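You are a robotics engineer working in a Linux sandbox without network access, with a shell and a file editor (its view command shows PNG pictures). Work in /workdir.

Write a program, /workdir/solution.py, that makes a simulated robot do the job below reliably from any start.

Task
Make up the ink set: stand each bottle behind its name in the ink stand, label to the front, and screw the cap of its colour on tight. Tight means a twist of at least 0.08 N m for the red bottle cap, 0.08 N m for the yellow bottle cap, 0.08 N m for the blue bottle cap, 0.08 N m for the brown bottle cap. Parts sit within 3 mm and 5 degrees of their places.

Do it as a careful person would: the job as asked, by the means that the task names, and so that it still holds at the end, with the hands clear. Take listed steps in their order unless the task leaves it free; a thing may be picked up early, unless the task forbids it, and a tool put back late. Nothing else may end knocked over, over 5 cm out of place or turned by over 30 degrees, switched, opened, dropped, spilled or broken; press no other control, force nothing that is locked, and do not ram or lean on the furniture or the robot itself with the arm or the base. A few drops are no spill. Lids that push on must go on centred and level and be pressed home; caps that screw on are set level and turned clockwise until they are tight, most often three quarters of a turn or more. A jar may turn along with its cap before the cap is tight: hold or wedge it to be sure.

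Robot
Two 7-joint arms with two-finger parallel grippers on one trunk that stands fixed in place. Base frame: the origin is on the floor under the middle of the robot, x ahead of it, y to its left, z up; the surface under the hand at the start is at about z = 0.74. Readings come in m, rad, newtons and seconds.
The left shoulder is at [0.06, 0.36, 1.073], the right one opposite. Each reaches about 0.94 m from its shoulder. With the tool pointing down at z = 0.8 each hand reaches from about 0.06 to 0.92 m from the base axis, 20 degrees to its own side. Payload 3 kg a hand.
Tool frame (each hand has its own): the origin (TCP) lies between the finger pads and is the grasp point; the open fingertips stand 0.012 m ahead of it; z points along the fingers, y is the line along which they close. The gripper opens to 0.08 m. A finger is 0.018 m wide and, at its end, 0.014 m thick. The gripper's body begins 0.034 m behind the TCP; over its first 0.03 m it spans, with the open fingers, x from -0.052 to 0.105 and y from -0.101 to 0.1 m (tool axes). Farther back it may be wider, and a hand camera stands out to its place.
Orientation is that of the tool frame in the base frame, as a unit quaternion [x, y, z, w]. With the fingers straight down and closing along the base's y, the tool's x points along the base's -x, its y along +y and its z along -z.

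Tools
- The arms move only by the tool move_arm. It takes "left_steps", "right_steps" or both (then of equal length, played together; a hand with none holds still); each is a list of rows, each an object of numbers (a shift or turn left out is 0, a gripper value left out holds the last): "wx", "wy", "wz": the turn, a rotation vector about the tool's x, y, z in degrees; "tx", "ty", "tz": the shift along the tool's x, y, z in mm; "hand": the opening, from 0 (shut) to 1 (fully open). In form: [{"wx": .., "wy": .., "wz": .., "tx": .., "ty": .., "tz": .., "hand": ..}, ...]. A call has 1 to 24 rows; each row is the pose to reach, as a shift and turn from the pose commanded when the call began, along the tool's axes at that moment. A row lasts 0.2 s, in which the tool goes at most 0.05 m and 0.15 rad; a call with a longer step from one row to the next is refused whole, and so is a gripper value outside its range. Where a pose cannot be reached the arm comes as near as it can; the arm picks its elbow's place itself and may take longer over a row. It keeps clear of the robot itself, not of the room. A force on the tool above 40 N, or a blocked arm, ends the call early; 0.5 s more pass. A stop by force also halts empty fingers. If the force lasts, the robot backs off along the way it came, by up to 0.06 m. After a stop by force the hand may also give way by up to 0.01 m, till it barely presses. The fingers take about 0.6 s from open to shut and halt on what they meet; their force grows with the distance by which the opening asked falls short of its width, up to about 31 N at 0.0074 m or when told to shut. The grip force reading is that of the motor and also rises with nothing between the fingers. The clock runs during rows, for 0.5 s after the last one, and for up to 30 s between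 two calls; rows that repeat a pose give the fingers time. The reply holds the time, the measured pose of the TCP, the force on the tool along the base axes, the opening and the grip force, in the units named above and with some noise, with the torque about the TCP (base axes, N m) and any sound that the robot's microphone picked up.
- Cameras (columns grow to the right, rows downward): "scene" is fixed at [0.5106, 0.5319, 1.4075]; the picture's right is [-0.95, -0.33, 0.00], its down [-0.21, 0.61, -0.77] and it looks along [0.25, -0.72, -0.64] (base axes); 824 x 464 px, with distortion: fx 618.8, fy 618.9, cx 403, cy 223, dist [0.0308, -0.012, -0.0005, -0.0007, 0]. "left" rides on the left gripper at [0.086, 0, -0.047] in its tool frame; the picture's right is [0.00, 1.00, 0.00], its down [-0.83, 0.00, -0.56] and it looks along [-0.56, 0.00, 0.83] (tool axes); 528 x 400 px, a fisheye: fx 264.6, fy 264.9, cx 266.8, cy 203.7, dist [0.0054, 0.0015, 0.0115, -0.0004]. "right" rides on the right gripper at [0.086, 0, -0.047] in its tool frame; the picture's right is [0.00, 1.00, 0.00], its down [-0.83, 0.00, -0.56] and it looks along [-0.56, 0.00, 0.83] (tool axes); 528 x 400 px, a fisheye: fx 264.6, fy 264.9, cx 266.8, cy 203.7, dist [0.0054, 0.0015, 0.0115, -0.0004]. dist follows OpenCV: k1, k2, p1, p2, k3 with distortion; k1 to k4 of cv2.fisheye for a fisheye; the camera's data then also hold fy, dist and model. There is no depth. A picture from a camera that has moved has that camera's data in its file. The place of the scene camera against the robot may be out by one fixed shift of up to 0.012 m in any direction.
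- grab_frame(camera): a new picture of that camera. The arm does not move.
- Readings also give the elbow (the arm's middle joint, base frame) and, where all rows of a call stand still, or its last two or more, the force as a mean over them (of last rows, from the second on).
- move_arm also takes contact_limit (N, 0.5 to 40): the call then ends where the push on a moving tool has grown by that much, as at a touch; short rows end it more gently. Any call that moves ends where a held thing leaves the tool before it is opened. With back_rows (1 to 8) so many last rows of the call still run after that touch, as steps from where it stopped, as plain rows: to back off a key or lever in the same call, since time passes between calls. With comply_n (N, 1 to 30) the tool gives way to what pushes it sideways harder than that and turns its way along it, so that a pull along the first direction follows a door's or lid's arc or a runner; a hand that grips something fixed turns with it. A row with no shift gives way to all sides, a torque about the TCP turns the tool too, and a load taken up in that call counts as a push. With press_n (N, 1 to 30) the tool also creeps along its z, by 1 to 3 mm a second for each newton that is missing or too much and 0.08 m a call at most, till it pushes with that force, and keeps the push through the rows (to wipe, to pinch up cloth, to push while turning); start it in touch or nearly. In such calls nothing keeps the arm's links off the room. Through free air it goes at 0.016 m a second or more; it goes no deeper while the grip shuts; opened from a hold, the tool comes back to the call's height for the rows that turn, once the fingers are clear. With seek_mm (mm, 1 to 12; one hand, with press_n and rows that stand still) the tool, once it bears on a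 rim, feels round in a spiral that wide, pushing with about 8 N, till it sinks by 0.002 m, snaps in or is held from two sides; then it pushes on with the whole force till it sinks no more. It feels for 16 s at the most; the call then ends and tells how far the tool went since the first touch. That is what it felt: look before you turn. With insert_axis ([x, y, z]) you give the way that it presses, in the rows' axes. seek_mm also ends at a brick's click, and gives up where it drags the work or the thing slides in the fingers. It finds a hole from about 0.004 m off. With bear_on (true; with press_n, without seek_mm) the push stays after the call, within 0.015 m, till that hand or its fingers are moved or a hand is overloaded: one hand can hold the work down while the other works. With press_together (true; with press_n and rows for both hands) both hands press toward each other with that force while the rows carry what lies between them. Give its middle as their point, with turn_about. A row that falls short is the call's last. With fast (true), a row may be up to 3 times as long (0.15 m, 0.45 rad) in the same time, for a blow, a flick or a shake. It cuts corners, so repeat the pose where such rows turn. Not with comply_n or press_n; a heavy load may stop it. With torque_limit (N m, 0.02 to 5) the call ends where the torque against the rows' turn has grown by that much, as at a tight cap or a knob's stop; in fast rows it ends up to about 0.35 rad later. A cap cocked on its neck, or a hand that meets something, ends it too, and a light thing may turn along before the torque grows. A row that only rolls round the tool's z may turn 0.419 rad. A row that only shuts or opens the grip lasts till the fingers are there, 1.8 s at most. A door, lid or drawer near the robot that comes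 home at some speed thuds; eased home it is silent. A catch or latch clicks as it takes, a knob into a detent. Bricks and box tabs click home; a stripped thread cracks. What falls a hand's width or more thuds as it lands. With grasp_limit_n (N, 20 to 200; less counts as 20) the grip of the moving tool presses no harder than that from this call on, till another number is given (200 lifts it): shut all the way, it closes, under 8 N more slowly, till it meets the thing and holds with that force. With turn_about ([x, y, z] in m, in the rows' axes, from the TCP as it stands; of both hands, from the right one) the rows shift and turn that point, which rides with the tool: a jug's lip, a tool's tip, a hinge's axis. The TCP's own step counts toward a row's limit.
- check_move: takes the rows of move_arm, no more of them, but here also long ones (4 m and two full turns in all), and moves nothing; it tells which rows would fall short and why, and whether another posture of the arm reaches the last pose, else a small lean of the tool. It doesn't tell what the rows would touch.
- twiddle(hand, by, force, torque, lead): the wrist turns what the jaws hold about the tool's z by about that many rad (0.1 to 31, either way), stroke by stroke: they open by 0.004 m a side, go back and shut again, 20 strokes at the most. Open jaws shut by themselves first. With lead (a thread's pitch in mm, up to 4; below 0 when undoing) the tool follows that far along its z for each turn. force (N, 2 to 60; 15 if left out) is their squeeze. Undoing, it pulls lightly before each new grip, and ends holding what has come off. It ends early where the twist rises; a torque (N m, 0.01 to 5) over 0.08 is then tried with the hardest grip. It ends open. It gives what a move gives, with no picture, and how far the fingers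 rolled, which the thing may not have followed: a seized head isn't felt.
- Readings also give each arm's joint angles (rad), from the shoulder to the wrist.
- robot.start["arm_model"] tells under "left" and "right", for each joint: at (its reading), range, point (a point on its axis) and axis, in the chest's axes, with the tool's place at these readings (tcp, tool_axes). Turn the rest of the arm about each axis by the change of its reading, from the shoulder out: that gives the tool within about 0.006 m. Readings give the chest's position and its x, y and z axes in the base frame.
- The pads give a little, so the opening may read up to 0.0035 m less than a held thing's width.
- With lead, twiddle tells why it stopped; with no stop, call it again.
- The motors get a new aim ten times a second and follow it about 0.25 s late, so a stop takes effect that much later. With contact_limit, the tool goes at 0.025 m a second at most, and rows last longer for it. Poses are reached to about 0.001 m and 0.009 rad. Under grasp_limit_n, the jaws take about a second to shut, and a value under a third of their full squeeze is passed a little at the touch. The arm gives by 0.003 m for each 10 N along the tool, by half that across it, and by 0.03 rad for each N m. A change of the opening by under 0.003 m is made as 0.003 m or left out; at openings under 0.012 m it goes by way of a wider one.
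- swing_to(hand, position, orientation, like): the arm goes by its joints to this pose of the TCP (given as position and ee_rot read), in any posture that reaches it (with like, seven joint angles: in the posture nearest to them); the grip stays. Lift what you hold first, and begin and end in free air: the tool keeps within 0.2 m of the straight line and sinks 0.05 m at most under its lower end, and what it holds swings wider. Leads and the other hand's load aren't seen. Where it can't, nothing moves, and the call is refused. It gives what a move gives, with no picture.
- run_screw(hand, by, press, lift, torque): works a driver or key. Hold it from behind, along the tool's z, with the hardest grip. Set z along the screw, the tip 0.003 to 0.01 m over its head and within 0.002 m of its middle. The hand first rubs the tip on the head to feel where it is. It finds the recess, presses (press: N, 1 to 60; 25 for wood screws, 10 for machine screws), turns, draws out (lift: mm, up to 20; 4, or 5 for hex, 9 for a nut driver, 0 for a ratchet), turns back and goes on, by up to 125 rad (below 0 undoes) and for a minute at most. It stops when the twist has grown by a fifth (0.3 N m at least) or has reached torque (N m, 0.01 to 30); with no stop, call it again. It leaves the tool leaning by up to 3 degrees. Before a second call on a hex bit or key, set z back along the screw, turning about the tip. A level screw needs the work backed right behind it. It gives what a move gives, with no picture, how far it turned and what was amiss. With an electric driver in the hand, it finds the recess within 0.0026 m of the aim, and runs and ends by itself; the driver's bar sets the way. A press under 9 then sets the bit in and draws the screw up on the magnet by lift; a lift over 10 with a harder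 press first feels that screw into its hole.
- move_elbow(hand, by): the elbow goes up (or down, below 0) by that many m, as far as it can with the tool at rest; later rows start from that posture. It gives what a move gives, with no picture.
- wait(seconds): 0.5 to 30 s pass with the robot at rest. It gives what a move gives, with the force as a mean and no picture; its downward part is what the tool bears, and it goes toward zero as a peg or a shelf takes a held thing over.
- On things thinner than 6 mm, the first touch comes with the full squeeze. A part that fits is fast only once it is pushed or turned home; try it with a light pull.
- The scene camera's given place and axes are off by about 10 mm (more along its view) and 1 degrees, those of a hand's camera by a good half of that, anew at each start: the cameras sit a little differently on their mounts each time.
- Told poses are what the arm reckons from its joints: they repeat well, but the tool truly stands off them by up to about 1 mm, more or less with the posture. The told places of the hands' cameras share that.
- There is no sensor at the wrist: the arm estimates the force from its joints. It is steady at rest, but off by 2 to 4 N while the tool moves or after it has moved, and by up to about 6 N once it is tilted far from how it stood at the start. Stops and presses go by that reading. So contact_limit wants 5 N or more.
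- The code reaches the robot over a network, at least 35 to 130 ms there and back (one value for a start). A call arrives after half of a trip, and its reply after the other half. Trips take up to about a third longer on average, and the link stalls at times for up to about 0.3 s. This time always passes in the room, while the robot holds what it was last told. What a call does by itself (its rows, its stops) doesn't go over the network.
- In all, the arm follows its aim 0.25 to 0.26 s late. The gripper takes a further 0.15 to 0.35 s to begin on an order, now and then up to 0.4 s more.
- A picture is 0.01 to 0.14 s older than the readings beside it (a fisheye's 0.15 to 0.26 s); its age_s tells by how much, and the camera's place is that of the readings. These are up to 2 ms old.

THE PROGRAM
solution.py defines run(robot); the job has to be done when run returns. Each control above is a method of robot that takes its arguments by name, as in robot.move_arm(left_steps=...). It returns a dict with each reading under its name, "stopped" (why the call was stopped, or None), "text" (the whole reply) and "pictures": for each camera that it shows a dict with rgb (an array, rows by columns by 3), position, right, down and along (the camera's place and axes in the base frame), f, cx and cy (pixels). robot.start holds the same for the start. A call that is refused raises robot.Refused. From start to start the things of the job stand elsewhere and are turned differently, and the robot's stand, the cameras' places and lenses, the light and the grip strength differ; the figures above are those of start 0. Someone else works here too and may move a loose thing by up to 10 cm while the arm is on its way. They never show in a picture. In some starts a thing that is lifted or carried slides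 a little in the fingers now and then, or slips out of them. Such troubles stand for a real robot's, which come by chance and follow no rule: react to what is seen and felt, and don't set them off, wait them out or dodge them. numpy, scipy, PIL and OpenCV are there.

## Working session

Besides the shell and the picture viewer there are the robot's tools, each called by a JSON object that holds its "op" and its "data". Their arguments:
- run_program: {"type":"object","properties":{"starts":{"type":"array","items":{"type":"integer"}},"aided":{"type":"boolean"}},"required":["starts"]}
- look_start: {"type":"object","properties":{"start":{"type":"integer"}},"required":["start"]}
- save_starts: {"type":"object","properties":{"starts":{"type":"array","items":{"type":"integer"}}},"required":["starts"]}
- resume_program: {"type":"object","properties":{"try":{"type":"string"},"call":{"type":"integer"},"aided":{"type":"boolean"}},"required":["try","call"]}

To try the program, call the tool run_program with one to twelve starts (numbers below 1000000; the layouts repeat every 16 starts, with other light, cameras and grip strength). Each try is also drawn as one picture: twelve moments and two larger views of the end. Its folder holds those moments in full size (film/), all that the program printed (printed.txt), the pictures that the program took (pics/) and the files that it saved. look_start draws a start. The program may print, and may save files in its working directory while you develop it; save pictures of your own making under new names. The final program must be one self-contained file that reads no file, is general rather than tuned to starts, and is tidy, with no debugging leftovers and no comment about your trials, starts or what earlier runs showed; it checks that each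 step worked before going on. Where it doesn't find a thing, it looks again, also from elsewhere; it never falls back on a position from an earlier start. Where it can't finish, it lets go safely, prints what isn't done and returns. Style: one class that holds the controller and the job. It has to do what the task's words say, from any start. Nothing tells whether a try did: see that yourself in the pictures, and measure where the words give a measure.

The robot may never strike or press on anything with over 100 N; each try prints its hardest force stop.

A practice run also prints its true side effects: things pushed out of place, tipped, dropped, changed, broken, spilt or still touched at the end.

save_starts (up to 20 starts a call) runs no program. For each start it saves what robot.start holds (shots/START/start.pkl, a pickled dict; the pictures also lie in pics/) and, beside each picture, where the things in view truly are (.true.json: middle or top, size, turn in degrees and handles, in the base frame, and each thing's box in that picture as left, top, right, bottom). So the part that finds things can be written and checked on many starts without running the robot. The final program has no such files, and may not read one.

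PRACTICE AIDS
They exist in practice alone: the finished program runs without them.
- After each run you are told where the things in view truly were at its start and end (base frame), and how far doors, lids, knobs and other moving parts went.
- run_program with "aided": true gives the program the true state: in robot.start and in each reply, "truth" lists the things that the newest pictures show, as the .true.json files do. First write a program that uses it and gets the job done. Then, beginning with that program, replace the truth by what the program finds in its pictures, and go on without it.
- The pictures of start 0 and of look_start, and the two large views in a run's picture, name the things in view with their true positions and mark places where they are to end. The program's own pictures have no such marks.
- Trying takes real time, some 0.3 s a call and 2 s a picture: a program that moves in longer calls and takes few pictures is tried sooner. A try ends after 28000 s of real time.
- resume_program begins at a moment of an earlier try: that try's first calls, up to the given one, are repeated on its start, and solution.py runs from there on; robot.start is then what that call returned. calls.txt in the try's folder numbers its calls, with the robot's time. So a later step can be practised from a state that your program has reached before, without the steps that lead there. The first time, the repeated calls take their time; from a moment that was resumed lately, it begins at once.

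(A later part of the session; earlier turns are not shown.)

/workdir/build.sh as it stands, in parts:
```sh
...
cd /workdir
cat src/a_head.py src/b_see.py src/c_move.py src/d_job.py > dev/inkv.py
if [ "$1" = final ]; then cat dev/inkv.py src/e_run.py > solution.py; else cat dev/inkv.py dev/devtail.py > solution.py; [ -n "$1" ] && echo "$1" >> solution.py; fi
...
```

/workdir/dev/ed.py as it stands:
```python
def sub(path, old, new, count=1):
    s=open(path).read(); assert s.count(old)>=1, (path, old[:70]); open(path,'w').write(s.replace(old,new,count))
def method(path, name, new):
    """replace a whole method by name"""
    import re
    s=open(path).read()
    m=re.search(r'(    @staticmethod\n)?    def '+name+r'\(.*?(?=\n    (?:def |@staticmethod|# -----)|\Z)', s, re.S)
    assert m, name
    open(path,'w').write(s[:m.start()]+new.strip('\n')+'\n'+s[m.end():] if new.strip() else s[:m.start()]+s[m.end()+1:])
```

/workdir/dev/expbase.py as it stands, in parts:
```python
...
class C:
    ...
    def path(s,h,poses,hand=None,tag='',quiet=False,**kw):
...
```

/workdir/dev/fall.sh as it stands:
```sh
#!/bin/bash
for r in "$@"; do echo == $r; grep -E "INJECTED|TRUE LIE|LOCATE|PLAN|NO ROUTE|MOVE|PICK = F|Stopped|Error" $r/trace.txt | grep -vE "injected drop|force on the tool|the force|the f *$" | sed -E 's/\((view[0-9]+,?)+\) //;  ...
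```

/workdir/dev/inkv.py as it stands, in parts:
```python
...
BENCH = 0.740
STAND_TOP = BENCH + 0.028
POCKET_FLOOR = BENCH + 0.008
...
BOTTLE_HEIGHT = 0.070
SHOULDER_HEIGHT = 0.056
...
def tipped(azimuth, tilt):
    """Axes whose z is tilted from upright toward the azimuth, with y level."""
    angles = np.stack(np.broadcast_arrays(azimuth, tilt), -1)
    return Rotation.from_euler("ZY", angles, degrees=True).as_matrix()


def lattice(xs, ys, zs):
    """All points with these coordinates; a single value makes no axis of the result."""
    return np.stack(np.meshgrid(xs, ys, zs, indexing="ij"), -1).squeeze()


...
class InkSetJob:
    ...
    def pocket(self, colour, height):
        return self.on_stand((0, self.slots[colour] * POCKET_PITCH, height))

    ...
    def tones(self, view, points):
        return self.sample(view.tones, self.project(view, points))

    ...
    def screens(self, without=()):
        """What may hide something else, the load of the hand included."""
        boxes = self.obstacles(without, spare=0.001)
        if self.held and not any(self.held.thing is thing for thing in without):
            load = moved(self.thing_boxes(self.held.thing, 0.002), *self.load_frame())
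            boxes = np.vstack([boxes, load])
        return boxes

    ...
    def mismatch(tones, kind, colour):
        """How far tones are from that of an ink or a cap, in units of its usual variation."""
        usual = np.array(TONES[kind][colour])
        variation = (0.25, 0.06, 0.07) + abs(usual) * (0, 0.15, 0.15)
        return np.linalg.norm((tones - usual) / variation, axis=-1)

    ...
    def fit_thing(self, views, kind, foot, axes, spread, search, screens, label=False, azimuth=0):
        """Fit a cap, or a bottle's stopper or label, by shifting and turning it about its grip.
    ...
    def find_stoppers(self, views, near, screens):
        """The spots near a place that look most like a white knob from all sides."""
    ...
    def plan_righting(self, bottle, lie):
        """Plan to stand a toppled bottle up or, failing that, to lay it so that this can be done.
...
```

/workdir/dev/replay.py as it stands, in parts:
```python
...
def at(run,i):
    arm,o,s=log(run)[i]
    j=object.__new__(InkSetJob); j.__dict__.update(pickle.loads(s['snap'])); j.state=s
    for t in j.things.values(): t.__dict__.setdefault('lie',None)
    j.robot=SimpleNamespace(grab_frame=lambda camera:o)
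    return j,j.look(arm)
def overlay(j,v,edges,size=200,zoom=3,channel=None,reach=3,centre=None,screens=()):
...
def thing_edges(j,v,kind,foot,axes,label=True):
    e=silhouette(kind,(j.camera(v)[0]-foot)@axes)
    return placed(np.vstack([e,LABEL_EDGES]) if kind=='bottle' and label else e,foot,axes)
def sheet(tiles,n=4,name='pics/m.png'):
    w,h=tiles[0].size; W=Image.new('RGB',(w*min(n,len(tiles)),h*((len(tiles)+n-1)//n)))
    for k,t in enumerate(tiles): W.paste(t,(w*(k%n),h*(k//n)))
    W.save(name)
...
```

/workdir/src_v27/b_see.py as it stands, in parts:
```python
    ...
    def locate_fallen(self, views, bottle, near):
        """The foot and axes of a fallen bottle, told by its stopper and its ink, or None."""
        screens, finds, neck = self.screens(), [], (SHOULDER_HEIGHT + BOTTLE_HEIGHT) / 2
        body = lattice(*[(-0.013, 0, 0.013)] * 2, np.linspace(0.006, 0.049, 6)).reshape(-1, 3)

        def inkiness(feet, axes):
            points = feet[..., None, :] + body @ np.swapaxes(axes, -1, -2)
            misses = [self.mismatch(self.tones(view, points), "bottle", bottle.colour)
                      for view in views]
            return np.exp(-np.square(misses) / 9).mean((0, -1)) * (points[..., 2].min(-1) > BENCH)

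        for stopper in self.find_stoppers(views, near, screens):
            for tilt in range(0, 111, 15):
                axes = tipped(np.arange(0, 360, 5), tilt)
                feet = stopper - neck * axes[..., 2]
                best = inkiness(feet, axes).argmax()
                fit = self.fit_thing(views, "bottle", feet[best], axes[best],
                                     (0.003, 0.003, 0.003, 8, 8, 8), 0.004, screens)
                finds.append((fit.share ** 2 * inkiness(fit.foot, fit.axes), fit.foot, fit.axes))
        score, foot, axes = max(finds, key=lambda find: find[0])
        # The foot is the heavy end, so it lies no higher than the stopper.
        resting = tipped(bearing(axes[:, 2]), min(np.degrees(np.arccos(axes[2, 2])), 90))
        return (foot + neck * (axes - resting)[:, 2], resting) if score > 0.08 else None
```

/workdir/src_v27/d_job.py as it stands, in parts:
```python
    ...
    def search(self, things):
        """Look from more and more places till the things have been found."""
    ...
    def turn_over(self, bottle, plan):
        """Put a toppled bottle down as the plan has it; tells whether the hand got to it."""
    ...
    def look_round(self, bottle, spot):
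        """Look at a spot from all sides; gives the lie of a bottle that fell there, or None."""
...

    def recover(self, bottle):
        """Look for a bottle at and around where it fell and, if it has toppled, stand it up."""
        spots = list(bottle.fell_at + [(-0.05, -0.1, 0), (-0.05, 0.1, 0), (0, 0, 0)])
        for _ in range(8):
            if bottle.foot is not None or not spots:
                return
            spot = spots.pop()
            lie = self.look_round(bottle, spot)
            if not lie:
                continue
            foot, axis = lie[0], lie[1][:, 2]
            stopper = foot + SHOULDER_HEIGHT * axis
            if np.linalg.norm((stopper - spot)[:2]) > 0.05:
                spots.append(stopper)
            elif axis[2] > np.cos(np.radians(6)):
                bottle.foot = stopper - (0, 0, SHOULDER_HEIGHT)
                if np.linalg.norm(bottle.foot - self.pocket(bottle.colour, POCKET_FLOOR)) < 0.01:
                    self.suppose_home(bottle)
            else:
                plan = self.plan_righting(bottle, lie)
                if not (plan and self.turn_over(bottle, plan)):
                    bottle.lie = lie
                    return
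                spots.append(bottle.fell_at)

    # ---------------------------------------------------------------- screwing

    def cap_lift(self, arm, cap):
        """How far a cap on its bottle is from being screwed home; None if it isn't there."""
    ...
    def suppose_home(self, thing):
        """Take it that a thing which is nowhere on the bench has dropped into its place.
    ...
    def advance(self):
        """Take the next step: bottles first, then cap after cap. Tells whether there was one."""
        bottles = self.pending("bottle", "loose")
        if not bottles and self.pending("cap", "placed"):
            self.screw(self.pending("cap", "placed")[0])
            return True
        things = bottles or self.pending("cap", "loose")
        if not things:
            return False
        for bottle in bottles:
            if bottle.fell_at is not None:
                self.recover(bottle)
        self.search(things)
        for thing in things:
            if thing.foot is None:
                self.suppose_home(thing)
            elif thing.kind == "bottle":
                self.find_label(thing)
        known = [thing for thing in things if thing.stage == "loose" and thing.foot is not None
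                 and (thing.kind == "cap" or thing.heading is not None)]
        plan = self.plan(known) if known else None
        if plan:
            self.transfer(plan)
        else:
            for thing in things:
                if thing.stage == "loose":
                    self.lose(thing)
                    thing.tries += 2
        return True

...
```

{"op": "run_program", "data": {"starts": [352,353,354,355,357,360], "aided": true}}

```text
start 352: the program ran to its end; ended at 442 s after 251 calls; force stops 0; side effects: none; picture: runs/034_start352/film.png
truly, at the start (base frame, m): madder ink bottle middle [0.744, 0.178, 0.775], turned -94.0 degrees; weld ink bottle middle [0.694, -0.018, 0.775], turned 112.0 degrees; woad ink bottle middle [0.675, 0.059, 0.775], turned -84.0 degrees; walnut ink bottle middle [0.821, 0.181, 0.775], turned 19.0 degrees; red bottle cap middle [0.698, -0.299, 0.748], turned -114.0 degrees; yellow bottle cap middle [0.702, -0.152, 0.748], turned 76.0 degrees; blue bottle cap middle [0.78, -0.23, 0.748], turned -58.0 degrees; brown bottle cap middle [0.753, -0.144, 0.748], turned -75.0 degrees; brush yoke middle [0.72, 0.37, 0.745], turned -87.0 degrees
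truly, at the end (base frame, m): madder ink bottle middle [0.83, 0.009, 0.783], turned -90.0 degrees; weld ink bottle middle [0.83, -0.043, 0.783], turned -90.0 degrees; woad ink bottle middle [0.83, -0.095, 0.783], turned -89.0 degrees; walnut ink bottle middle [0.83, -0.147, 0.783], turned -90.0 degrees; red bottle cap middle [0.698, -0.299, 0.748], turned -114.0 degrees; yellow bottle cap middle [0.702, -0.152, 0.748], turned 76.0 degrees; blue bottle cap middle [0.78, -0.23, 0.748], turned -58.0 degrees; brown bottle cap middle [0.753, -0.144, 0.748], turned -75.0 degrees; brush yoke middle [0.72, 0.37, 0.745], turned -87.0 degrees; grooved cheek middle [0.66, -0.735, 0.75], turned -90.0 degrees; rush brush head middle [0.85, 0.442, 0.786], turned -90.0 degrees; heather brush head middle [0.85, 0.401, 0.786], turned -90.0 degrees; grooved cheek middle [0.708, -0.735, 0.75], turned 90.0 degrees
{'SLID ': 0, 'TRUE SLIDE': 0, 'DROPPED': 4, 'NO ROUTE': 0, 'NOT SEEN': 0, 'PICK = False': 0, 'LOOK_FROM': 19, 'LOWER': 4, 'TURN_OVER': 0} Not done: the red cap is not screwed on tight; the yellow cap is not screwed on tight; the blue cap is not screwed on tight; the brown cap is not screwed on tight

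start 353: the program ran to its end; ended at 536 s after 302 calls; force stops 0; side effects: none; picture: runs/034_start353/film.png
truly, at the start (base frame, m): madder ink bottle middle [0.656, 0.204, 0.775], turned -70.0 degrees; weld ink bottle middle [0.659, 0.025, 0.775], turned -104.0 degrees; woad ink bottle middle [0.635, 0.12, 0.775], turned -73.0 degrees; walnut ink bottle middle [0.712, 0.109, 0.775], turned -77.0 degrees; red bottle cap middle [0.55, -0.241, 0.748], turned -66.0 degrees; yellow bottle cap middle [0.622, -0.162, 0.748], turned -98.0 degrees; blue bottle cap middle [0.709, -0.253, 0.748], turned -107.0 degrees; brown bottle cap middle [0.661, -0.208, 0.748], turned -91.0 degrees; pine brush head middle [0.75, 0.278, 0.786], turned -90.0 degrees; hemp brush head middle [0.75, 0.319, 0.786], turned -90.0 degrees; flax brush head middle [0.75, 0.36, 0.786], turned -90.0 degrees; heather brush head middle [0.75, 0.401, 0.786], turned -90.0 degrees; brush yoke middle [0.62, 0.37, 0.745], turned -87.0 degrees; rush brush head middle [0.75, 0.442, 0.786], turned -90.0 degrees; ink set leaflet middle [0.893, -0.029, 0.873], turned -94.0 degrees; ink stand middle [0.73, -0.07, 0.754], turned -90.0 degrees
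truly, at the end (base frame, m): madder ink bottle middle [0.73, 0.008, 0.783], turned -90.0 degrees; weld ink bottle middle [0.731, -0.044, 0.783], turned -90.0 degrees; woad ink bottle middle [0.731, -0.096, 0.783], turned -90.0 degrees; walnut ink bottle middle [0.73, -0.148, 0.783], turned -90.0 degrees; red bottle cap middle [0.55, -0.241, 0.748], turned -66.0 degrees; yellow bottle cap middle [0.622, -0.162, 0.748], turned -98.0 degrees; blue bottle cap middle [0.709, -0.253, 0.748], turned -107.0 degrees; brown bottle cap middle [0.661, -0.208, 0.748], turned -91.0 degrees; brush yoke middle [0.62, 0.37, 0.745], turned -87.0 degrees; rush brush head middle [0.75, 0.442, 0.786], turned -90.0 degrees; heather brush head middle [0.75, 0.401, 0.786], turned -90.0 degrees; flax brush head middle [0.75, 0.36, 0.786], turned -90.0 degrees; hemp brush head middle [0.75, 0.319, 0.786], turned -90.0 degrees; grooved cheek middle [0.56, -0.735, 0.75], turned -90.0 degrees; mould divider middle [0.69, -0.665, 0.75], turned -87.0 degrees; grooved cheek middle [0.608, -0.735, 0.75], turned 90.0 degrees
{'SLID ': 0, 'TRUE SLIDE': 0, 'DROPPED': 4, 'NO ROUTE': 0, 'NOT SEEN': 0, 'PICK = False': 0, 'LOOK_FROM': 25, 'LOWER': 9, 'TURN_OVER': 2} Not done: the red cap is not screwed on tight; the yellow cap is not screwed on tight; the blue cap is not screwed on tight; the brown cap is not screwed on tight

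start 354: the program ran to its end; ended at 1559 s after 798 calls; force stops 0; side effects: none; picture: runs/034_start354/film.png
truly, at the start (base frame, m): madder ink bottle middle [0.769, 0.318, 0.775], turned -75.0 degrees; weld ink bottle middle [0.738, 0.098, 0.775], turned 107.0 degrees; woad ink bottle middle [0.647, 0.09, 0.775], turned -112.0 degrees; walnut ink bottle middle [0.67, 0.167, 0.775], turned -23.0 degrees; red bottle cap middle [0.664, -0.126, 0.748], turned -110.0 degrees; yellow bottle cap middle [0.671, 0.001, 0.748], turned 108.0 degrees; blue bottle cap middle [0.822, -0.197, 0.748], turned -55.0 degrees; brown bottle cap middle [0.741, -0.054, 0.748], turned -122.0 degrees; pine brush head middle [0.85, 0.378, 0.786], turned -90.0 degrees; brush yoke middle [0.72, 0.47, 0.745], turned -87.0 degrees; hemp brush head middle [0.85, 0.419, 0.786], turned -90.0 degrees; flax brush head middle [0.85, 0.46, 0.786], turned -90.0 degrees
truly, at the end (base frame, m): madder ink bottle middle [0.83, 0.107, 0.783], turned -90.0 degrees; weld ink bottle middle [0.831, 0.056, 0.783], turned -90.0 degrees; woad ink bottle middle [0.831, 0.004, 0.783], turned -90.0 degrees; walnut ink bottle middle [0.808, -0.047, 0.803], turned -87.0 degrees; red bottle cap middle [0.664, -0.126, 0.748], turned -110.0 degrees; yellow bottle cap middle [0.671, 0.001, 0.748], turned 108.0 degrees; blue bottle cap middle [0.822, -0.197, 0.748], turned -55.0 degrees; brown bottle cap middle [0.741, -0.054, 0.748], turned -122.0 degrees; grooved cheek middle [0.66, -0.635, 0.75], turned -90.0 degrees; brush yoke middle [0.72, 0.47, 0.745], turned -87.0 degrees; grooved cheek middle [0.708, -0.635, 0.75], turned 90.0 degrees; mould divider middle [0.79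, -0.565, 0.75], turned -87.0 degrees; flax brush head middle [0.85, 0.46, 0.786], turned -90.0 degrees; heather brush head middle [0.85, 0.501, 0.786], turned -90.0 degrees; mould divider middle [0.79, -0.612, 0.75], turned -92.0 degrees; hemp brush head middle [0.85, 0.419, 0.786], turned -90.0 degrees
{'SLID ': 2, 'TRUE SLIDE': 1, 'DROPPED': 6, 'NO ROUTE': 0, 'NOT SEEN': 0, 'PICK = False': 4, 'LOOK_FROM': 194, 'LOWER': 7, 'TURN_OVER': 3} Not done: the brown bottle is not in its pocket; the red cap is not screwed on tight; the yellow cap is not screwed on tight; the blue cap is not screwed on tight; the brown cap is not screwed on tight

start 355: the program ran to its end; ended at 1052 s after 572 calls; force stops 0; side effects: none; picture: runs/034_start355/film.png
truly, at the start (base frame, m): madder ink bottle middle [0.627, 0.294, 0.775], turned 61.0 degrees; weld ink bottle middle [0.664, 0.088, 0.775], turned -2.0 degrees; woad ink bottle middle [0.696, 0.241, 0.775], turned -74.0 degrees; walnut ink bottle middle [0.792, 0.208, 0.775], turned -83.0 degrees; red bottle cap middle [0.592, -0.136, 0.748], turned -122.0 degrees; yellow bottle cap middle [0.614, 0.032, 0.748], turned -63.0 degrees; blue bottle cap middle [0.621, -0.212, 0.748], turned 28.0 degrees; brown bottle cap middle [0.695, -0.067, 0.748], turned 133.0 degrees; ink stand middle [0.78, 0.03, 0.754], turned -90.0 degrees; brush yoke middle [0.67, 0.47, 0.745], turned -87.0 degrees; pine brush head middle [0.8, 0.378, 0.786], turned -90.0 degrees; hemp brush head middle [0.8, 0.419, 0.786], turned -90.0 degrees; flax brush head middle [0.8, 0.46, 0.786], turned -90.0 degrees
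truly, at the end (base frame, m): madder ink bottle middle [0.781, 0.108, 0.783], turned -90.0 degrees; weld ink bottle middle [0.781, 0.056, 0.783], turned -90.0 degrees; woad ink bottle middle [0.781, 0.004, 0.783], turned -90.0 degrees; walnut ink bottle middle [0.691, 0.046, 0.758], turned -90.0 degrees; red bottle cap middle [0.592, -0.136, 0.748], turned -122.0 degrees; yellow bottle cap middle [0.614, 0.032, 0.748], turned -63.0 degrees; blue bottle cap middle [0.621, -0.212, 0.748], turned 28.0 degrees; brown bottle cap middle [0.695, -0.067, 0.748], turned 133.0 degrees; brush yoke middle [0.67, 0.47, 0.745], turned -87.0 degrees; grooved cheek middle [0.61, -0.635, 0.75], turned -90.0 degrees; grooved cheek middle [0.658, -0.635, 0.75], turned 90.0 degrees; mould divider middle [0.74, -0.565, 0.75], turned -87.0 degrees; flax brush head middle [0.8, 0.46, 0.786], turned -90.0 degrees; heather brush head middle [0.8, 0.501, 0.786], turned -90.0 degrees; hemp brush head middle [0.8, 0.419, 0.786], turned -90.0 degrees; rush brush head middle [0.8, 0.542, 0.786], turned -90.0 degrees
{'SLID ': 0, 'TRUE SLIDE': 0, 'DROPPED': 3, 'NO ROUTE': 0, 'NOT SEEN': 0, 'PICK = False': 5, 'LOOK_FROM': 149, 'LOWER': 5, 'TURN_OVER': 0} Not done: the brown bottle is not in its pocket; the red cap is not screwed on tight; the yellow cap is not screwed on tight; the blue cap is not screwed on tight; the brown cap is not screwed on tight

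start 357: the program ran to its end; ended at 1867 s after 933 calls; force stops 0; side effects: none; picture: runs/034_start357/film.png
truly, at the start (base frame, m): madder ink bottle middle [0.595, 0.221, 0.775], turned -78.0 degrees; weld ink bottle middle [0.64, 0.018, 0.775], turned 90.0 degrees; woad ink bottle middle [0.616, 0.125, 0.775], turned -85.0 degrees; walnut ink bottle middle [0.766, 0.24, 0.775], turned -70.0 degrees; red bottle cap middle [0.678, -0.218, 0.748], turned -115.0 degrees; yellow bottle cap middle [0.715, -0.096, 0.748], turned -152.0 degrees; blue bottle cap middle [0.761, -0.202, 0.748], turned -146.0 degrees; brown bottle cap middle [0.616, -0.12, 0.748], turned -62.0 degrees; pine brush head middle [0.8, 0.378, 0.786], turned -90.0 degrees; ink stand middle [0.78, 0.03, 0.754], turned -90.0 degrees; brush yoke middle [0.67, 0.47, 0.745], turned -87.0 degrees; hemp brush head middle [0.8, 0.419, 0.786], turned -90.0 degrees; flax brush head middle [0.8, 0.46, 0.786], turned -90.0 degrees
truly, at the end (base frame, m): madder ink bottle middle [0.78, 0.109, 0.783], turned -89.0 degrees; weld ink bottle middle [0.703, 0.074, 0.758], turned -65.0 degrees; woad ink bottle middle [0.78, 0.005, 0.783], turned -90.0 degrees; walnut ink bottle middle [0.842, 0.071, 0.775], turned -81.0 degrees; red bottle cap middle [0.678, -0.218, 0.748], turned -115.0 degrees; yellow bottle cap middle [0.715, -0.096, 0.748], turned -152.0 degrees; blue bottle cap middle [0.761, -0.202, 0.748], turned -146.0 degrees; brown bottle cap middle [0.616, -0.12, 0.748], turned -62.0 degrees; brush yoke middle [0.67, 0.47, 0.745], turned -87.0 degrees; grooved cheek middle [0.61, -0.635, 0.75], turned -90.0 degrees; grooved cheek middle [0.658, -0.635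, 0.75], turned 90.0 degrees; mould divider middle [0.74, -0.565, 0.75], turned -87.0 degrees; flax brush head middle [0.8, 0.46, 0.786], turned -90.0 degrees; heather brush head middle [0.8, 0.501, 0.786], turned -90.0 degrees; hemp brush head middle [0.8, 0.419, 0.786], turned -90.0 degrees; rush brush head middle [0.8, 0.542, 0.786], turned -90.0 degrees
{'SLID ': 0, 'TRUE SLIDE': 1, 'DROPPED': 4, 'NO ROUTE': 0, 'NOT SEEN': 0, 'PICK = False': 4, 'LOOK_FROM': 296, 'LOWER': 5, 'TURN_OVER': 1} Not done: the yellow bottle is not in its pocket; the brown bottle is not in its pocket; the red cap is not screwed on tight; the yellow cap is not screwed on tight; the blue cap is not screwed on tight; the brown cap is not screwed on tight

start 360: the program ran to its end; ended at 526 s after 301 calls; force stops 0; side effects: none; picture: runs/034_start360/film.png
truly, at the start (base frame, m): madder ink bottle middle [0.601, 0.28, 0.775], turned -64.0 degrees; weld ink bottle middle [0.619, 0.034, 0.775], turned -90.0 degrees; woad ink bottle middle [0.707, 0.152, 0.775], turned -158.0 degrees; walnut ink bottle middle [0.678, 0.302, 0.775], turned -113.0 degrees; red bottle cap middle [0.674, -0.159, 0.748], turned -79.0 degrees; yellow bottle cap middle [0.697, 0.016, 0.748], turned 152.0 degrees; blue bottle cap middle [0.817, -0.134, 0.748], turned -107.0 degrees; brown bottle cap middle [0.645, -0.066, 0.748], turned -60.0 degrees; ink stand middle [0.78, 0.08, 0.754], turned -90.0 degrees
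truly, at the end (base frame, m): madder ink bottle middle [0.78, 0.157, 0.783], turned -90.0 degrees; weld ink bottle middle [0.78, 0.106, 0.783], turned -90.0 degrees; woad ink bottle middle [0.78, 0.053, 0.783], turned -91.0 degrees; walnut ink bottle middle [0.779, 0.002, 0.783], turned -90.0 degrees; red bottle cap middle [0.674, -0.159, 0.748], turned -79.0 degrees; yellow bottle cap middle [0.697, 0.016, 0.748], turned 152.0 degrees; blue bottle cap middle [0.817, -0.134, 0.748], turned -107.0 degrees; brown bottle cap middle [0.645, -0.066, 0.748], turned -60.0 degrees; grooved cheek middle [0.61, -0.585, 0.75], turned -90.0 degrees; brush yoke middle [0.67, 0.52, 0.745], turned -87.0 degrees; grooved cheek middle [0.658, -0.585, 0.75], turned 90.0 degrees; mould divider middle [0.74, -0.515, 0.75], turned -87.0 degrees; mould divider middle [0.74, -0.562, 0.75], turned -92.0 degrees; hemp brush head middle [0.8, 0.469, 0.786], turned -90.0 degrees; flax brush head middle [0.8, 0.51, 0.786], turned -90.0 degrees; pine brush head middle [0.8, 0.428, 0.786], turned -90.0 degrees
{'SLID ': 0, 'TRUE SLIDE': 0, 'DROPPED': 4, 'NO ROUTE': 0, 'NOT SEEN': 0, 'PICK = False': 0, 'LOOK_FROM': 36, 'LOWER': 7, 'TURN_OVER': 1} Not done: the red cap is not screwed on tight; the yellow cap is not screwed on tight; the blue cap is not screwed on tight; the brown cap is not screwed on tight
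```

```bash
cd /workdir && N=26 W=150 dev/fall.sh runs/034_start354 runs/034_start355 runs/034_start357
```

```text
== runs/034_start354
 109 PLAN (red,yellow,blue,brown) = plan(blue left home
 124 INJECTED blue hand [-40 -5 855] [(([-69, 8, 775. ]), 0, -99)]
 139 PLAN (red,yellow,blue,brown) = plan(brown right home
 163 INJECTED brown hand [ 1 -77 852] [(([-19, -72, 803. ]), 0, -84)]
 199 TRUE LIE brown [28, 29, 30, 31] [([0.81, -0.043, 0.803], 0, -84)]
 199 LOCATE_FALLEN brown [831 -48 852] = ([808 -41 782],az -52 tilt 2)
 221 PLAN (red,yellow,blue) = plan(red left home
 235 INJECTED red hand [-47 241 895] [(([-70, 328, 758. ]), 90, 103)]
 259 TRUE LIE red [39, 40, 41, 42] [([0.759, 0.358, 0.758], 90, 103)]
 259 LOCATE_FALLEN red [782 271 895] = ([768 321 761],az 104 tilt 90)
 286 TRUE LIE red [43, 44, 45, 46] [([0.759, 0.358, 0.758], 90, 103)]
 286 LOCATE_FALLEN red [755. 375 761] = ([765 321 760],az 101 tilt 90)
 286 RIGHT turn(left [758 356. 760 11 25. 180. ] -> [709 249 758. -90. 0. 0. ])
 350 TRUE LIE red [47, 48, 49, 50] [([0.71, 0.246, 0.758], 90, 180)]
 350 LOCATE_FALLEN red [710 249 796] = ([746 244 760],az 178 tilt 90)
 350 RIGHT turn(left [673 247 760 -1 35. 180. ] -> [749 249 813. -60. 45. 0. ])
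 417 TRUE LIE brown [52, 53, 54, 55] [([0.81, -0.043, 0.803], 0, -84)]
 417 LOCATE_FALLEN brown [831 -48 852] = None
 443 TRUE LIE brown [56, 57, 58, 59] [([0.81, -0.043, 0.803], 0, -84)]
 443 LOCATE_FALLEN brown [781 51 852] = None
 475 TRUE LIE brown [60, 61, 62, 63] [([0.81, -0.043, 0.803], 0, -84)]
 475 LOCATE_FALLEN brown [ 781 -148 852] = ([810 -44 769],az 24 tilt 1)
 509 TRUE LIE brown [64, 65, 66, 67] [([0.81, -0.043, 0.803], 0, -84)]
 509 LOCATE_FALLEN brown [811 -44. 825] = None
 610 PLAN (red,yellow,blue,brown) = plan(blue left home
 638 PLAN (red,yellow,brown) = plan(brown right home
== runs/034_start355
 88 PLAN (red,yellow,blue,brown) = plan(brown left home
 104 INJECTED brown hand [-46 9 854] [(([-89, 15, 758. ]), 90, -90)]
 132 TRUE LIE brown [18, 19, 20, 21] [([0.691, 0.046, 0.758], 90, -90)]
 132 LOCATE_FALLEN brown [734 39 854] = ([727 47 760],az -179 tilt 90)
 158 TRUE LIE brown [22, 23, 24, 25] [([0.691, 0.046, 0.758], 90, -90)]
 158 LOCATE_FALLEN brown [671 45 760] = ([727 48 760],az -178 tilt 90)
 158 RIGHT None
 257 PLAN (red,yellow,blue,brown) = plan(red left home
 281 INJECTED red hand [-72 111 853] [(([-82, 116, 775. ]), 0, -164)]
 291 PLAN (red,yellow,blue,brown) = plan(red left home
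 317 PLAN (yellow,blue,brown) = plan(yellow left spot
 333 INJECTED yellow hand [-102 106 871] [(([-106, 112, 775. ]), 0, -59)]
 345 PLAN (yellow,blue,brown) = plan(yellow left home
 379 PLAN (blue,brown) = plan(blue right spot
 395 PICK = False 
 415 PLAN (blue,brown) = plan(brown right home
 428 PICK = False 
 454 TRUE LIE brown [79, 80, 81, 82] [([0.691, 0.046, 0.758], 90, -90)]
 454 LOCATE_FALLEN brown [734 39 854] = None
 481 TRUE LIE brown [83, 84, 85, 86] [([0.691, 0.046, 0.758], 90, -90)]
 481 LOCATE_FALLEN brown [684 139 854] = None
 515 TRUE LIE brown [87, 88, 89, 90] [([0.691, 0.046, 0.758], 90, -90)]
 515 LOCATE_FALLEN brown [684 -60 854] = None
 609 PLAN (blue,brown) = plan(blue left home
 643 PLAN (brown) = plan(brown right home
 658 PICK = False 
== runs/034_start357
 79 PLAN (red,yellow,blue,brown) = plan(yellow left home
 102 INJECTED yellow hand [-18 21. 853] [(([-77, 44, 758. ]), 90, -65)]
 127 TRUE LIE yellow [16, 17, 18, 19] [([0.703, 0.074, 0.758], 90, -65)]
 127 LOCATE_FALLEN yellow [762 50 853] = ([736 87 759],az -156 tilt 90)
 153 TRUE LIE yellow [20, 21, 22, 23] [([0.703, 0.074, 0.758], 90, -65)]
 153 LOCATE_FALLEN yellow [685 65 759] = ([736 89 759],az -155 tilt 90)
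 153 RIGHT None
 251 PLAN (red,yellow,blue,brown) = plan(blue left home
 271 INJECTED blue hand [-12 -25 854] [(([-114, -21, 758. ]), 90, -90)]
 298 TRUE LIE blue [52, 53, 54, 55] [([0.666, 0.008, 0.758], 90, -90)]
 298 LOCATE_FALLEN blue [768. 4 854] = ([701 8 759. ],az -180 tilt 90)
 324 TRUE LIE blue [56, 57, 58, 59] [([0.666, 0.008, 0.758], 90, -90)]
 324 LOCATE_FALLEN blue [645 8 759. ] = ([702 8 760. ],az -180 tilt 90)
 324 RIGHT turn(left [629 8 760. 0 45. 180. ] -> [700 -10 813. -15. 45. 0. ])
 390 PLAN (red,yellow,blue,brown) = plan(red left home
 409 INJECTED red hand [ 0 77 854] [(([-20, 92, 803. ]), 0, -89)]
 434 TRUE LIE red [69, 70, 71, 72] [([0.76, 0.122, 0.803], 0, -89)]
 434 LOCATE_FALLEN red [780 107 854] = ([761. 123 768. ],az -142 tilt 1)
 453 PLAN (red,yellow,blue,brown) = plan(brown left home
 467 INJECTED brown hand [ 46. -11 855] [(([ 64, 10, 775. ]), 0, -81)]
 491 PLAN (red,yellow,blue) = plan(red left home
 525 PLAN (yellow,blue,brown) = plan(yellow left home
 531 PICK = False 
 550 TRUE LIE yellow [93, 94, 95, 96] [([0.703, 0.074, 0.758], 90, -65)]
 550 LOCATE_FALLEN yellow [762 50 853] = ([784. 92 751],az 103 tilt 14)
 577 TRUE LIE yellow [97, 98, 99, 100] [([0.703, 0.074, 0.758], 90, -65)]
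```

```bash
cd /workdir && cat dev/replay.py dev/ed.py /tmp/v.py; cat dev/t23.py; grep -nE "brown" runs/034_start354/trace.txt | sed -n 1,40p | cut -c1-190
```

```text
import sys,pickle,numpy as np; sys.path.insert(0,'dev')
from inkv import *
from PIL import Image, ImageDraw
np.set_printoptions(precision=2,suppress=True,linewidth=200)
_cache={}
def log(run):
    if run not in _cache: _cache.clear(); _cache[run]=pickle.load(open(f'runs/{run}/log.pkl','rb'))
    return _cache[run]
def at(run,i):
    arm,o,s=log(run)[i]
    j=object.__new__(InkSetJob); j.__dict__.update(pickle.loads(s['snap'])); j.state=s
    for t in j.things.values(): t.__dict__.setdefault('lie',None)
    j.robot=SimpleNamespace(grab_frame=lambda camera:o)
    return j,j.look(arm)
def overlay(j,v,edges,size=200,zoom=3,channel=None,reach=3,centre=None,screens=()):
    px=j.project(v,edges[:,0]); c=(px.mean(0) if centre is None else centre).astype(int); o=c-size//2
    im=Image.fromarray(v.rgb.astype(np.uint8)).crop((*o,*(o+size))).resize((size*zoom,)*2,Image.BICUBIC); d=ImageDraw.Draw(im)
    e,n,g=j.find_edges(v,edges,reach,channel); vis=j.visible(v,edges[:,0],screens)
    for p,q,gg,ok in zip(px,e,g,vis):
        p=(p-o+.5)*zoom; q=(q-o+.5)*zoom
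        d.ellipse([*(p-1.2),*(p+1.2)],fill=(0,255,0) if ok else (0,0,255))
        if ok and gg>3.5: d.ellipse([*(q-1),*(q+1)],fill=(255,0,255))
    return im.rotate(180)
def thing_edges(j,v,kind,foot,axes,label=True):
    e=silhouette(kind,(j.camera(v)[0]-foot)@axes)
    return placed(np.vstack([e,LABEL_EDGES]) if kind=='bottle' and label else e,foot,axes)
def sheet(tiles,n=4,name='pics/m.png'):
    w,h=tiles[0].size; W=Image.new('RGB',(w*min(n,len(tiles)),h*((len(tiles)+n-1)//n)))
    for k,t in enumerate(tiles): W.paste(t,(w*(k%n),h*(k//n)))
    W.save(name)
NAME=dict(red='madder', yellow='weld', blue='woad', brown='walnut')
def true_of(run,i,th):
    T=[x for x in log(run)[i][1].get('truth',[]) if x['name'].startswith(th.colour if th.kind=='cap' else NAME[th.colour])]
    return T[0] if T else None
def recal(run,arm):
    i0=[i for i,e in enumerate(log(run)) if e[0]==arm and i>=2][:4]
    vs=[];pads=[]
    for i in i0:
        j,v=at(run,i); vs.append(v)
        pad = placed(PAD_EDGES, (0, j.opening(arm) / 2, 0), np.eye(3))
        pads.append(placed(np.vstack([pad, pad * (1, -1, 1)]), *j.tool(arm)))
    j.fit_mount(vs,pads); return j.mount[arm]
def sub(path, old, new, count=1):
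    s=open(path).read(); assert s.count(old)>=1, (path, old[:70]); open(path,'w').write(s.replace(old,new,count))
def method(path, name, new):
    """replace a whole method by name"""
    import re
    s=open(path).read()
    m=re.search(r'(    @staticmethod\n)?    def '+name+r'\(.*?(?=\n    (?:def |@staticmethod|# -----)|\Z)', s, re.S)
    assert m, name
    open(path,'w').write(s[:m.start()]+new.strip('\n')+'\n'+s[m.end():] if new.strip() else s[:m.start()]+s[m.end()+1:])
import sys; sys.path.insert(0,'dev')
from replay import *
run=sys.argv[1]
tiles=[]
for i in map(int,sys.argv[2:]):
    j,v=at(run,i); tiles.append(Image.fromarray(v.rgb.astype(np.uint8)).rotate(180))
sheet(tiles,3)
import sys,re,glob,time,ast; sys.path.insert(0,'dev')
from replay import *
def cases(pattern):
    for r in sorted(glob.glob('runs/'+pattern)):
        last=None
        for l in open(r+'/trace.txt'):
            m=re.search(r'TRUE LIE (\w+) (\[.*?\]) (\[.*\])',l)
            if m and ast.literal_eval(m[3]):
                T=ast.literal_eval(m[3])[0]
                if T[0][2]<0.82 and (m[1],T[0])!=last: yield r[5:],m[1],ast.literal_eval(m[2]),T
                last=(m[1],T[0])
def load(run,col,idx):
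    vs=[]
    for k in idx:
        j,v=at(run,k); vs.append(v)
    b=j.things['bottle',col]; b.fell_at=np.append(b.fell_at,0)[:3]
    return j,vs,j.things['bottle',col]
if __name__=='__main__':
    tiles=[]
    for n,(run,col,idx,T) in enumerate(cases(sys.argv[1])):
        j,vs,b=load(run,col,idx); t=time.time(); r=j.locate_fallen(vs,b,b.fell_at)
        print(n,run,col,np.array(T[0])*1000,T[1:],'|',r and ((r[0]+0.035*r[1][:,2]-T[0])*1000,round(bearing(r[1][:,2])),round(np.degrees(np.arccos(r[1][2,2])))),getattr(j,'dbg',''),f'{time.time()-t:.1f}s')
        if str(n) in sys.argv[2:]:
            for v in vs:
                c=j.project(v,np.array(T[0]))
                e=thing_edges(j,v,'bottle',*(r or (np.array(T[0])-(0,0,.035),np.eye(3))),label=False)
                tiles.append(overlay(j,v,e,size=170,zoom=2,centre=c,channel=(.3,.35,.35)))
    if tiles: sheet(tiles,4)
7:  71.8  NOTE view0 brown bottle None -> [670.  166.3 740. ] None
10:  71.8  NOTE view2 brown cap None -> [741.4 -54.7 740. ] None
11:  71.8  NOTE view3 brown bottle [670.  166.3 740. ] -> [671.  166.2 740. ] 66.9713
25: 109.8  PLAN (red bottle,yellow bottle,blue bottle,brown bottle) = plan(blue bottle left home [646.8  89.8 810.9 -22.1  21.    0. ] -> [829.8   3.7 818.9   0.   21.    0. ]) cpu 0.2
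37: 139.6  PLAN (red bottle,yellow bottle,blue bottle,brown bottle) = plan(brown bottle right home [670.1 166.9 810.4  46.8  15.    0. ] -> [829.8 -48.3 818.4 -20.   15.    0. ]) cpu 0.2
38: 154.5   measure view25 brown bottle fit([670.8 167.1 740.2] h66.7 tilt[0. 0.] n44 1.00)
39: 157.8   measure view26 brown bottle fit([669.5 167.1 741.1] h67.1 tilt[-0.  0.] n44 1.00)
41: 163.1  INJECTED brown bottle hand [  1.9 -77.8 852.4] [(array([-19.8, -72.7, 803. ]), 0, -84.0)]
43: 169.9  DROPPED brown bottle [831.7 -48.1 852.4 -20.3  15.3   0. ] 0.0
49: 199.8   TRUE LIE brown [28, 29, 30, 31] [([0.81, -0.043, 0.803], 0, -84.0)]
50: 199.8   LOCATE_FALLEN (view28,view29,view30,view31) brown bottle [831.7 -48.1 852.4] = ([808.3 -41.4 782.1],az -52 tilt 2) cpu 4.8
52: 199.8  RECOVER brown bottle = None 
55: 221.4   NOTE view34 brown bottle [809.6 -43.  782.1] -> None None
106: 417.3   TRUE LIE brown [52, 53, 54, 55] [([0.81, -0.043, 0.803], 0, -84.0)]
107: 417.3   LOCATE_FALLEN (view52,view53,view54,view55) brown bottle [831.7 -48.1 852.4] = None cpu 4.6
112: 443.6   TRUE LIE brown [56, 57, 58, 59] [([0.81, -0.043, 0.803], 0, -84.0)]
113: 443.6   LOCATE_FALLEN (view56,view57,view58,view59) brown bottle [781.7  51.9 852.4] = None cpu 4.9
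118: 475.5   TRUE LIE brown [60, 61, 62, 63] [([0.81, -0.043, 0.803], 0, -84.0)]
119: 475.5   LOCATE_FALLEN (view60,view61,view62,view63) brown bottle [ 781.7 -148.1  852.4] = ([810.3 -44.4 769.4],az 24 tilt 1) cpu 5.0
125: 509.5   TRUE LIE brown [64, 65, 66, 67] [([0.81, -0.043, 0.803], 0, -84.0)]
126: 509.5   LOCATE_FALLEN (view64,view65,view66,view67) brown bottle [811.2 -44.  825.4] = None cpu 4.8
127: 509.5  RECOVER brown bottle = None 
153: 610.3  PLAN (red bottle,yellow bottle,blue bottle,brown bottle) = plan(blue bottle left home [760.2  38.4 810.9 -28.3  21.    0. ] -> [829.8   3.7 818.9 -20.   21.    0. ]) cpu 0.2
169: 638.7  RECOVER brown bottle = None 
170: 638.7  PLAN (red bottle,yellow bottle,brown bottle) = plan(brown bottle right home [829.8 -48.3 818.4  30.   15.    0. ] -> [829.8 -48.5 818.4  29.9  15.    0. ]) cpu 0.1
171: 654.4   measure view98 brown bottle None
172: 654.4   measure_best view98 brown bottle None
179: 682.6   TRUE LIE brown [100, 101, 102, 103] [([0.808, -0.047, 0.803], 0, -87.0)]
180: 682.6   LOCATE_FALLEN (view100,view101,view102,view103) brown bottle [831.7 -48.1 852.4] = None cpu 5.0
185: 709.4   TRUE LIE brown [104, 105, 106, 107] [([0.808, -0.047, 0.803], 0, -87.0)]
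186: 709.4   LOCATE_FALLEN (view104,view105,view106,view107) brown bottle [781.7  51.9 852.4] = None cpu 4.9
191: 742.0   TRUE LIE brown [108, 109, 110, 111] [([0.808, -0.047, 0.803], 0, -87.0)]
192: 742.0   LOCATE_FALLEN (view108,view109,view110,view111) brown bottle [ 781.7 -148.1  852.4] = ([797.3 -49.6 768.3],az 7 tilt 11) cpu 4.7
198: 775.9   TRUE LIE brown [112, 113, 114, 115] [([0.808, -0.047, 0.803], 0, -87.0)]
199: 775.9   LOCATE_FALLEN (view112,view113,view114,view115) brown bottle [808.4 -48.1 823.1] = None cpu 4.8
200: 775.9  RECOVER brown bottle = None 
225: 876.2  PLAN (red bottle,yellow bottle,brown bottle) = plan(brown bottle right home [829.8 -48.5 818.4  29.9  15.    0. ] -> [829.8 -48.5 818.4  29.9  15.    0. ]) cpu 0.1
226: 889.3   measure view141 brown bottle None
227: 889.3   measure_best view141 brown bottle None
234: 918.9   TRUE LIE brown [143, 144, 145, 146] [([0.808, -0.047, 0.803], 0, -87.0)]
```

```bash
cd /workdir && cat > /tmp/a.py <<'E'
import sys; sys.path.insert(0,'dev')
from replay import *
run='034_start354'
tiles=[]
for idx in ([28,29,30,31],[64,65,66,67]):
    for k in idx:
        j,v=at(run,k)
        foot=np.array([0.81,-0.043,0.768])
        e=thing_edges(j,v,'bottle',foot,np.eye(3),label=False)
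        tiles.append(overlay(j,v,e,size=170,zoom=2,channel=(.3,.35,.35),screens=j.screens()))
sheet(tiles,4)
E
python /tmp/a.py
```

```text
(no output)
```

View /workdir/pics/m.png

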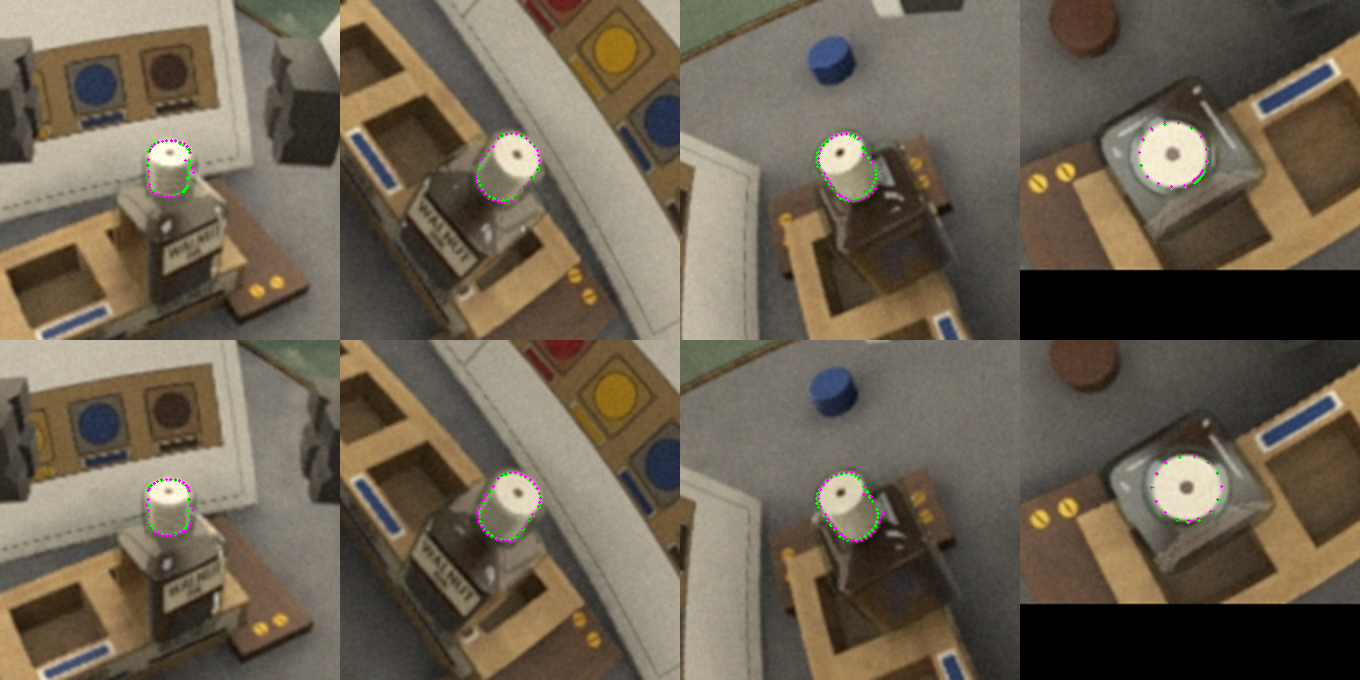

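```bash
cd /workdir && cat > /tmp/a.py <<'E'
import sys; sys.path.insert(0,'dev')
from replay import *
run='034_start354'
for idx in ([28,29,30,31],[52,53,54,55],[64,65,66,67]):
    vs=[]
    for k in idx:
        j,v=at(run,k); vs.append(v)
    b=j.things['bottle','brown']
    true=np.array([0.81,-0.043,0.768])
    sc=j.screens()
    print(idx,(j.find_stoppers(vs,np.array([.83,-.048,0]),sc)[:4]-true-(0,0,.063))*1000)
    body = lattice(*[(-0.013, 0, 0.013)] * 2, np.linspace(0.006, 0.049, 6)).reshape(-1, 3)
    for dz in (0,.004,.007,.01):
        fit=j.fit_thing(vs,'bottle',true+(0,0,dz),np.eye(3),(0.003, 0.003, 0.003, 8, 8, 8), 0.004, sc)
        pts=fit.foot+body@fit.axes.T
        m=[j.mismatch(j.tones(v,pts),'bottle','brown') for v in vs]
        print(dz,(fit.foot-true)*1000,fit.axes[:,2],fit.share,np.exp(-np.square(m)/9).mean())
E
python /tmp/a.py; ls runs | sed 's/_.*//' | uniq -c | tr '\n' ' '; grep -l "TRUE LIE" runs/*/trace.txt | wc -l
```

```text
[28, 29, 30, 31] [[-50.  78. -16.]
 [ -2.   0.  11.]
 [ 88.  84. -37.]
 [127. -63.  -7.]]
0 [-1.32  1.15  0.11] [ 0.01 -0.02  1.  ] 0.8819444444444444 0.37969586410760786
0.004 [-1.4   1.15  0.16] [ 0.01 -0.02  1.  ] 0.8819444444444444 0.37929386720463865
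0.007 [-1.04  1.29  5.45] [ 0.01 -0.02  1.  ] 0.4097222222222222 0.35228001991453517
0.01 [-4.13  0.74 14.32] [ 0.06 -0.01  1.  ] 0.5416666666666666 0.31313212741428176
[52, 53, 54, 55] [[-50.  78. -16.]
 [ -2.   0.  11.]
 [ 91.  84. -49.]
 [127. -60.  -7.]]
0 [-2.43  0.29  0.31] [ 0.03 -0.    1.  ] 0.8958333333333334 0.3858513089226476
0.004 [-2.41  0.14  0.35] [ 0.03 -0.    1.  ] 0.8819444444444444 0.38641436571944254
0.007 [-4.01  2.1   6.13] [ 0.05 -0.03  1.  ] 0.4652777777777778 0.3646563401660447
0.01 [-3.38  1.81 14.18] [ 0.05 -0.03  1.  ] 0.5763888888888888 0.3234063325155772
[64, 65, 66, 67] [[-50.  78. -16.]
 [  1.   0.   5.]
 [ 91.  81. -49.]
 [103. -39.  11.]]
0 [0.43 0.13 0.17] [-0.01 -0.    1.  ] 0.9236111111111112 0.41181372006795386
0.004 [0.56 0.59 0.2 ] [-0.02 -0.01  1.  ] 0.9583333333333334 0.4102305935238166
0.007 [0.7  1.44 4.73] [-0.02 -0.02  1.  ] 0.4375 0.3774356994054093
0.01 [-2.49  2.48 11.55] [ 0.04 -0.03  1.  ] 0.3055555555555556 0.3549893872706877
      1 002       1 003       1 004       1 005       1 006       1 007       1 008       8 009       1 010       1 011       2 012       2 013       4 014       4 015      12 016      12 017      12 018      12 019       1 020      12 021      12 022       4 023       4 024       4 025       8 026      12 027       1 028       1 029      12 030      12 031       1 032      12 033       6 034 28
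```

```bash
cd /workdir && ./build.sh && (timeout 560 python dev/t23.py '03[04]*' > /tmp/before.txt 2>&1; cut -c1-150 /tmp/before.txt) && cat > /tmp/e.py <<'E'
import sys; sys.path.insert(0,'dev')
from ed import *
sub('src/b_see.py','''            for tilt in range(0, 111, 15):
                axes = tipped(np.arange(0, 360, 5), tilt)
                feet = stopper - neck * axes[..., 2]
''','''            # What shows white may be the whole stopper or only its top.
            for tilt, length in product(range(0, 111, 15), (neck, BOTTLE_HEIGHT + 0.001)):
                axes = tipped(np.arange(0, 360, 5), tilt)
                feet = stopper - length * axes[..., 2]
''')
method('src/d_job.py','recover','''
    def recover(self, bottle):
        """Look for a bottle at and around where it fell and, if it has toppled, stand it up."""
        spots = list(bottle.fell_at + [(-0.05, -0.1, 0), (-0.05, 0.1, 0), (0, 0, 0)])
        bottle.lie = None
        for _ in range(8):
            if bottle.foot is not None or not spots:
                return
            spot = spots.pop()
            lie = self.look_round(bottle, spot)
            if not lie:
                continue
            foot, axis = lie[0], lie[1][:, 2]
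            bottle.fell_at = stopper = foot + SHOULDER_HEIGHT * axis
            if np.linalg.norm((stopper - spot)[:2]) > 0.05:
                spots.append(stopper)
            elif axis[2] > np.cos(np.radians(6)):
                floor = min((BENCH, POCKET_FLOOR, STAND_TOP), key=lambda z: abs(z - foot[2]))
                bottle.foot = np.append(stopper[:2], floor)
                if np.linalg.norm(bottle.foot - self.pocket(bottle.colour, POCKET_FLOOR)) < 0.01:
                    self.suppose_home(bottle)
            else:
                plan = self.plan_righting(bottle, lie)
                if not (plan and self.turn_over(bottle, plan)):
                    bottle.lie = lie
                    return
                spots.append(bottle.fell_at)
''')
sub('src/d_job.py','''        self.search(things)
        for thing in things:
            if thing.foot is None:
''','''        standing = [thing for thing in things if not thing.lie]
        self.search(standing)
        for thing in standing:
            if thing.foot is None:
''')
E
python /tmp/e.py && ./build.sh && grep -n "\.lie" src/*.py
```

```text
0 034_start352 blue [818. -90. 803.] (0, -89.0) | (array([-0.17, -3.5 ,  0.14]), 81, 5)  5.1s
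1 034_start352 red [812.   1. 803.] (0, -90.0) | (array([-1.42,  0.44,  0.04]), -20, 1)  5.6s
2 034_start353 red [725. 131. 758.] (90, 98.0) | (array([-1.6 , -2.57,  2.84]), 95, 90)  5.3s
3 034_start353 red [649. 130. 758.] (90, 179.0) | (array([ 0.65,  0.68, -1.45]), -179, 85)  5.4s
4 034_start354 brown [810. -43. 803.] (0, -84.0) | (array([-0.87,  0.59, 14.12]), -52, 2)  5.8s
5 034_start354 red [759. 358. 758.] (90, 103.0) | (array([ 0.97, -2.58,  3.46]), 104, 90)  5.4s
6 034_start354 red [710. 246. 758.] (90, 180.0) | (array([ 1.53, -0.15,  2.29]), 178, 90)  5.4s
7 034_start354 brown [810. -43. 803.] (0, -84.0) | None  5.4s
8 034_start354 brown [808. -47. 803.] (0, -87.0) | None  5.5s
9 034_start355 brown [691.  46. 758.] (90, -90.0) | (array([1.61, 0.43, 2.94]), -179, 90)  5.5s
10 034_start357 yellow [703.  74. 758.] (90, -65.0) | (array([ 1.41, -0.51,  1.1 ]), -156, 90)  5.6s
11 034_start357 blue [666.   8. 758.] (90, -90.0) | (array([0.78, 0.49, 1.04]), -180, 90)  5.7s
12 034_start357 red [760. 122. 803.] (0, -89.0) | (array([0.44, 0.89, 0.03]), -142, 1)  5.6s
13 034_start357 yellow [703.  74. 758.] (90, -65.0) | (array([79.18, 27.01, 27.53]), 103, 14)  5.7s
14 034_start360 yellow [697.  96. 758.] (90, -89.0) | (array([1.54, 0.54, 2.3 ]), -179, 90)  5.7s
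15 034_start360 blue [753.  56. 803.] (0, -102.0) | (array([0.56, 0.18, 1.04]), 135, 1)  5.3s
16 034_start360 red [763. 154. 803.] (0, -88.0) | (array([0.56, 0.19, 1.2 ]), -113, 0)  5.0s
src/a_head.py:295:            if thing.stage == "loose" and thing.lie:
src/a_head.py:296:                boxes.append(moved(self.thing_boxes(thing, spare), *thing.lie))
src/d_job.py:158:        thing.stage, thing.foot, thing.heading, thing.lie = "loose", None, None, None
src/d_job.py:302:        arm, (foot, turn) = plan.arm, plan.lie
src/d_job.py:336:        bottle.lie = None
src/d_job.py:356:                    bottle.lie = lie
src/d_job.py:458:        standing = [thing for thing in things if not thing.lie]
```

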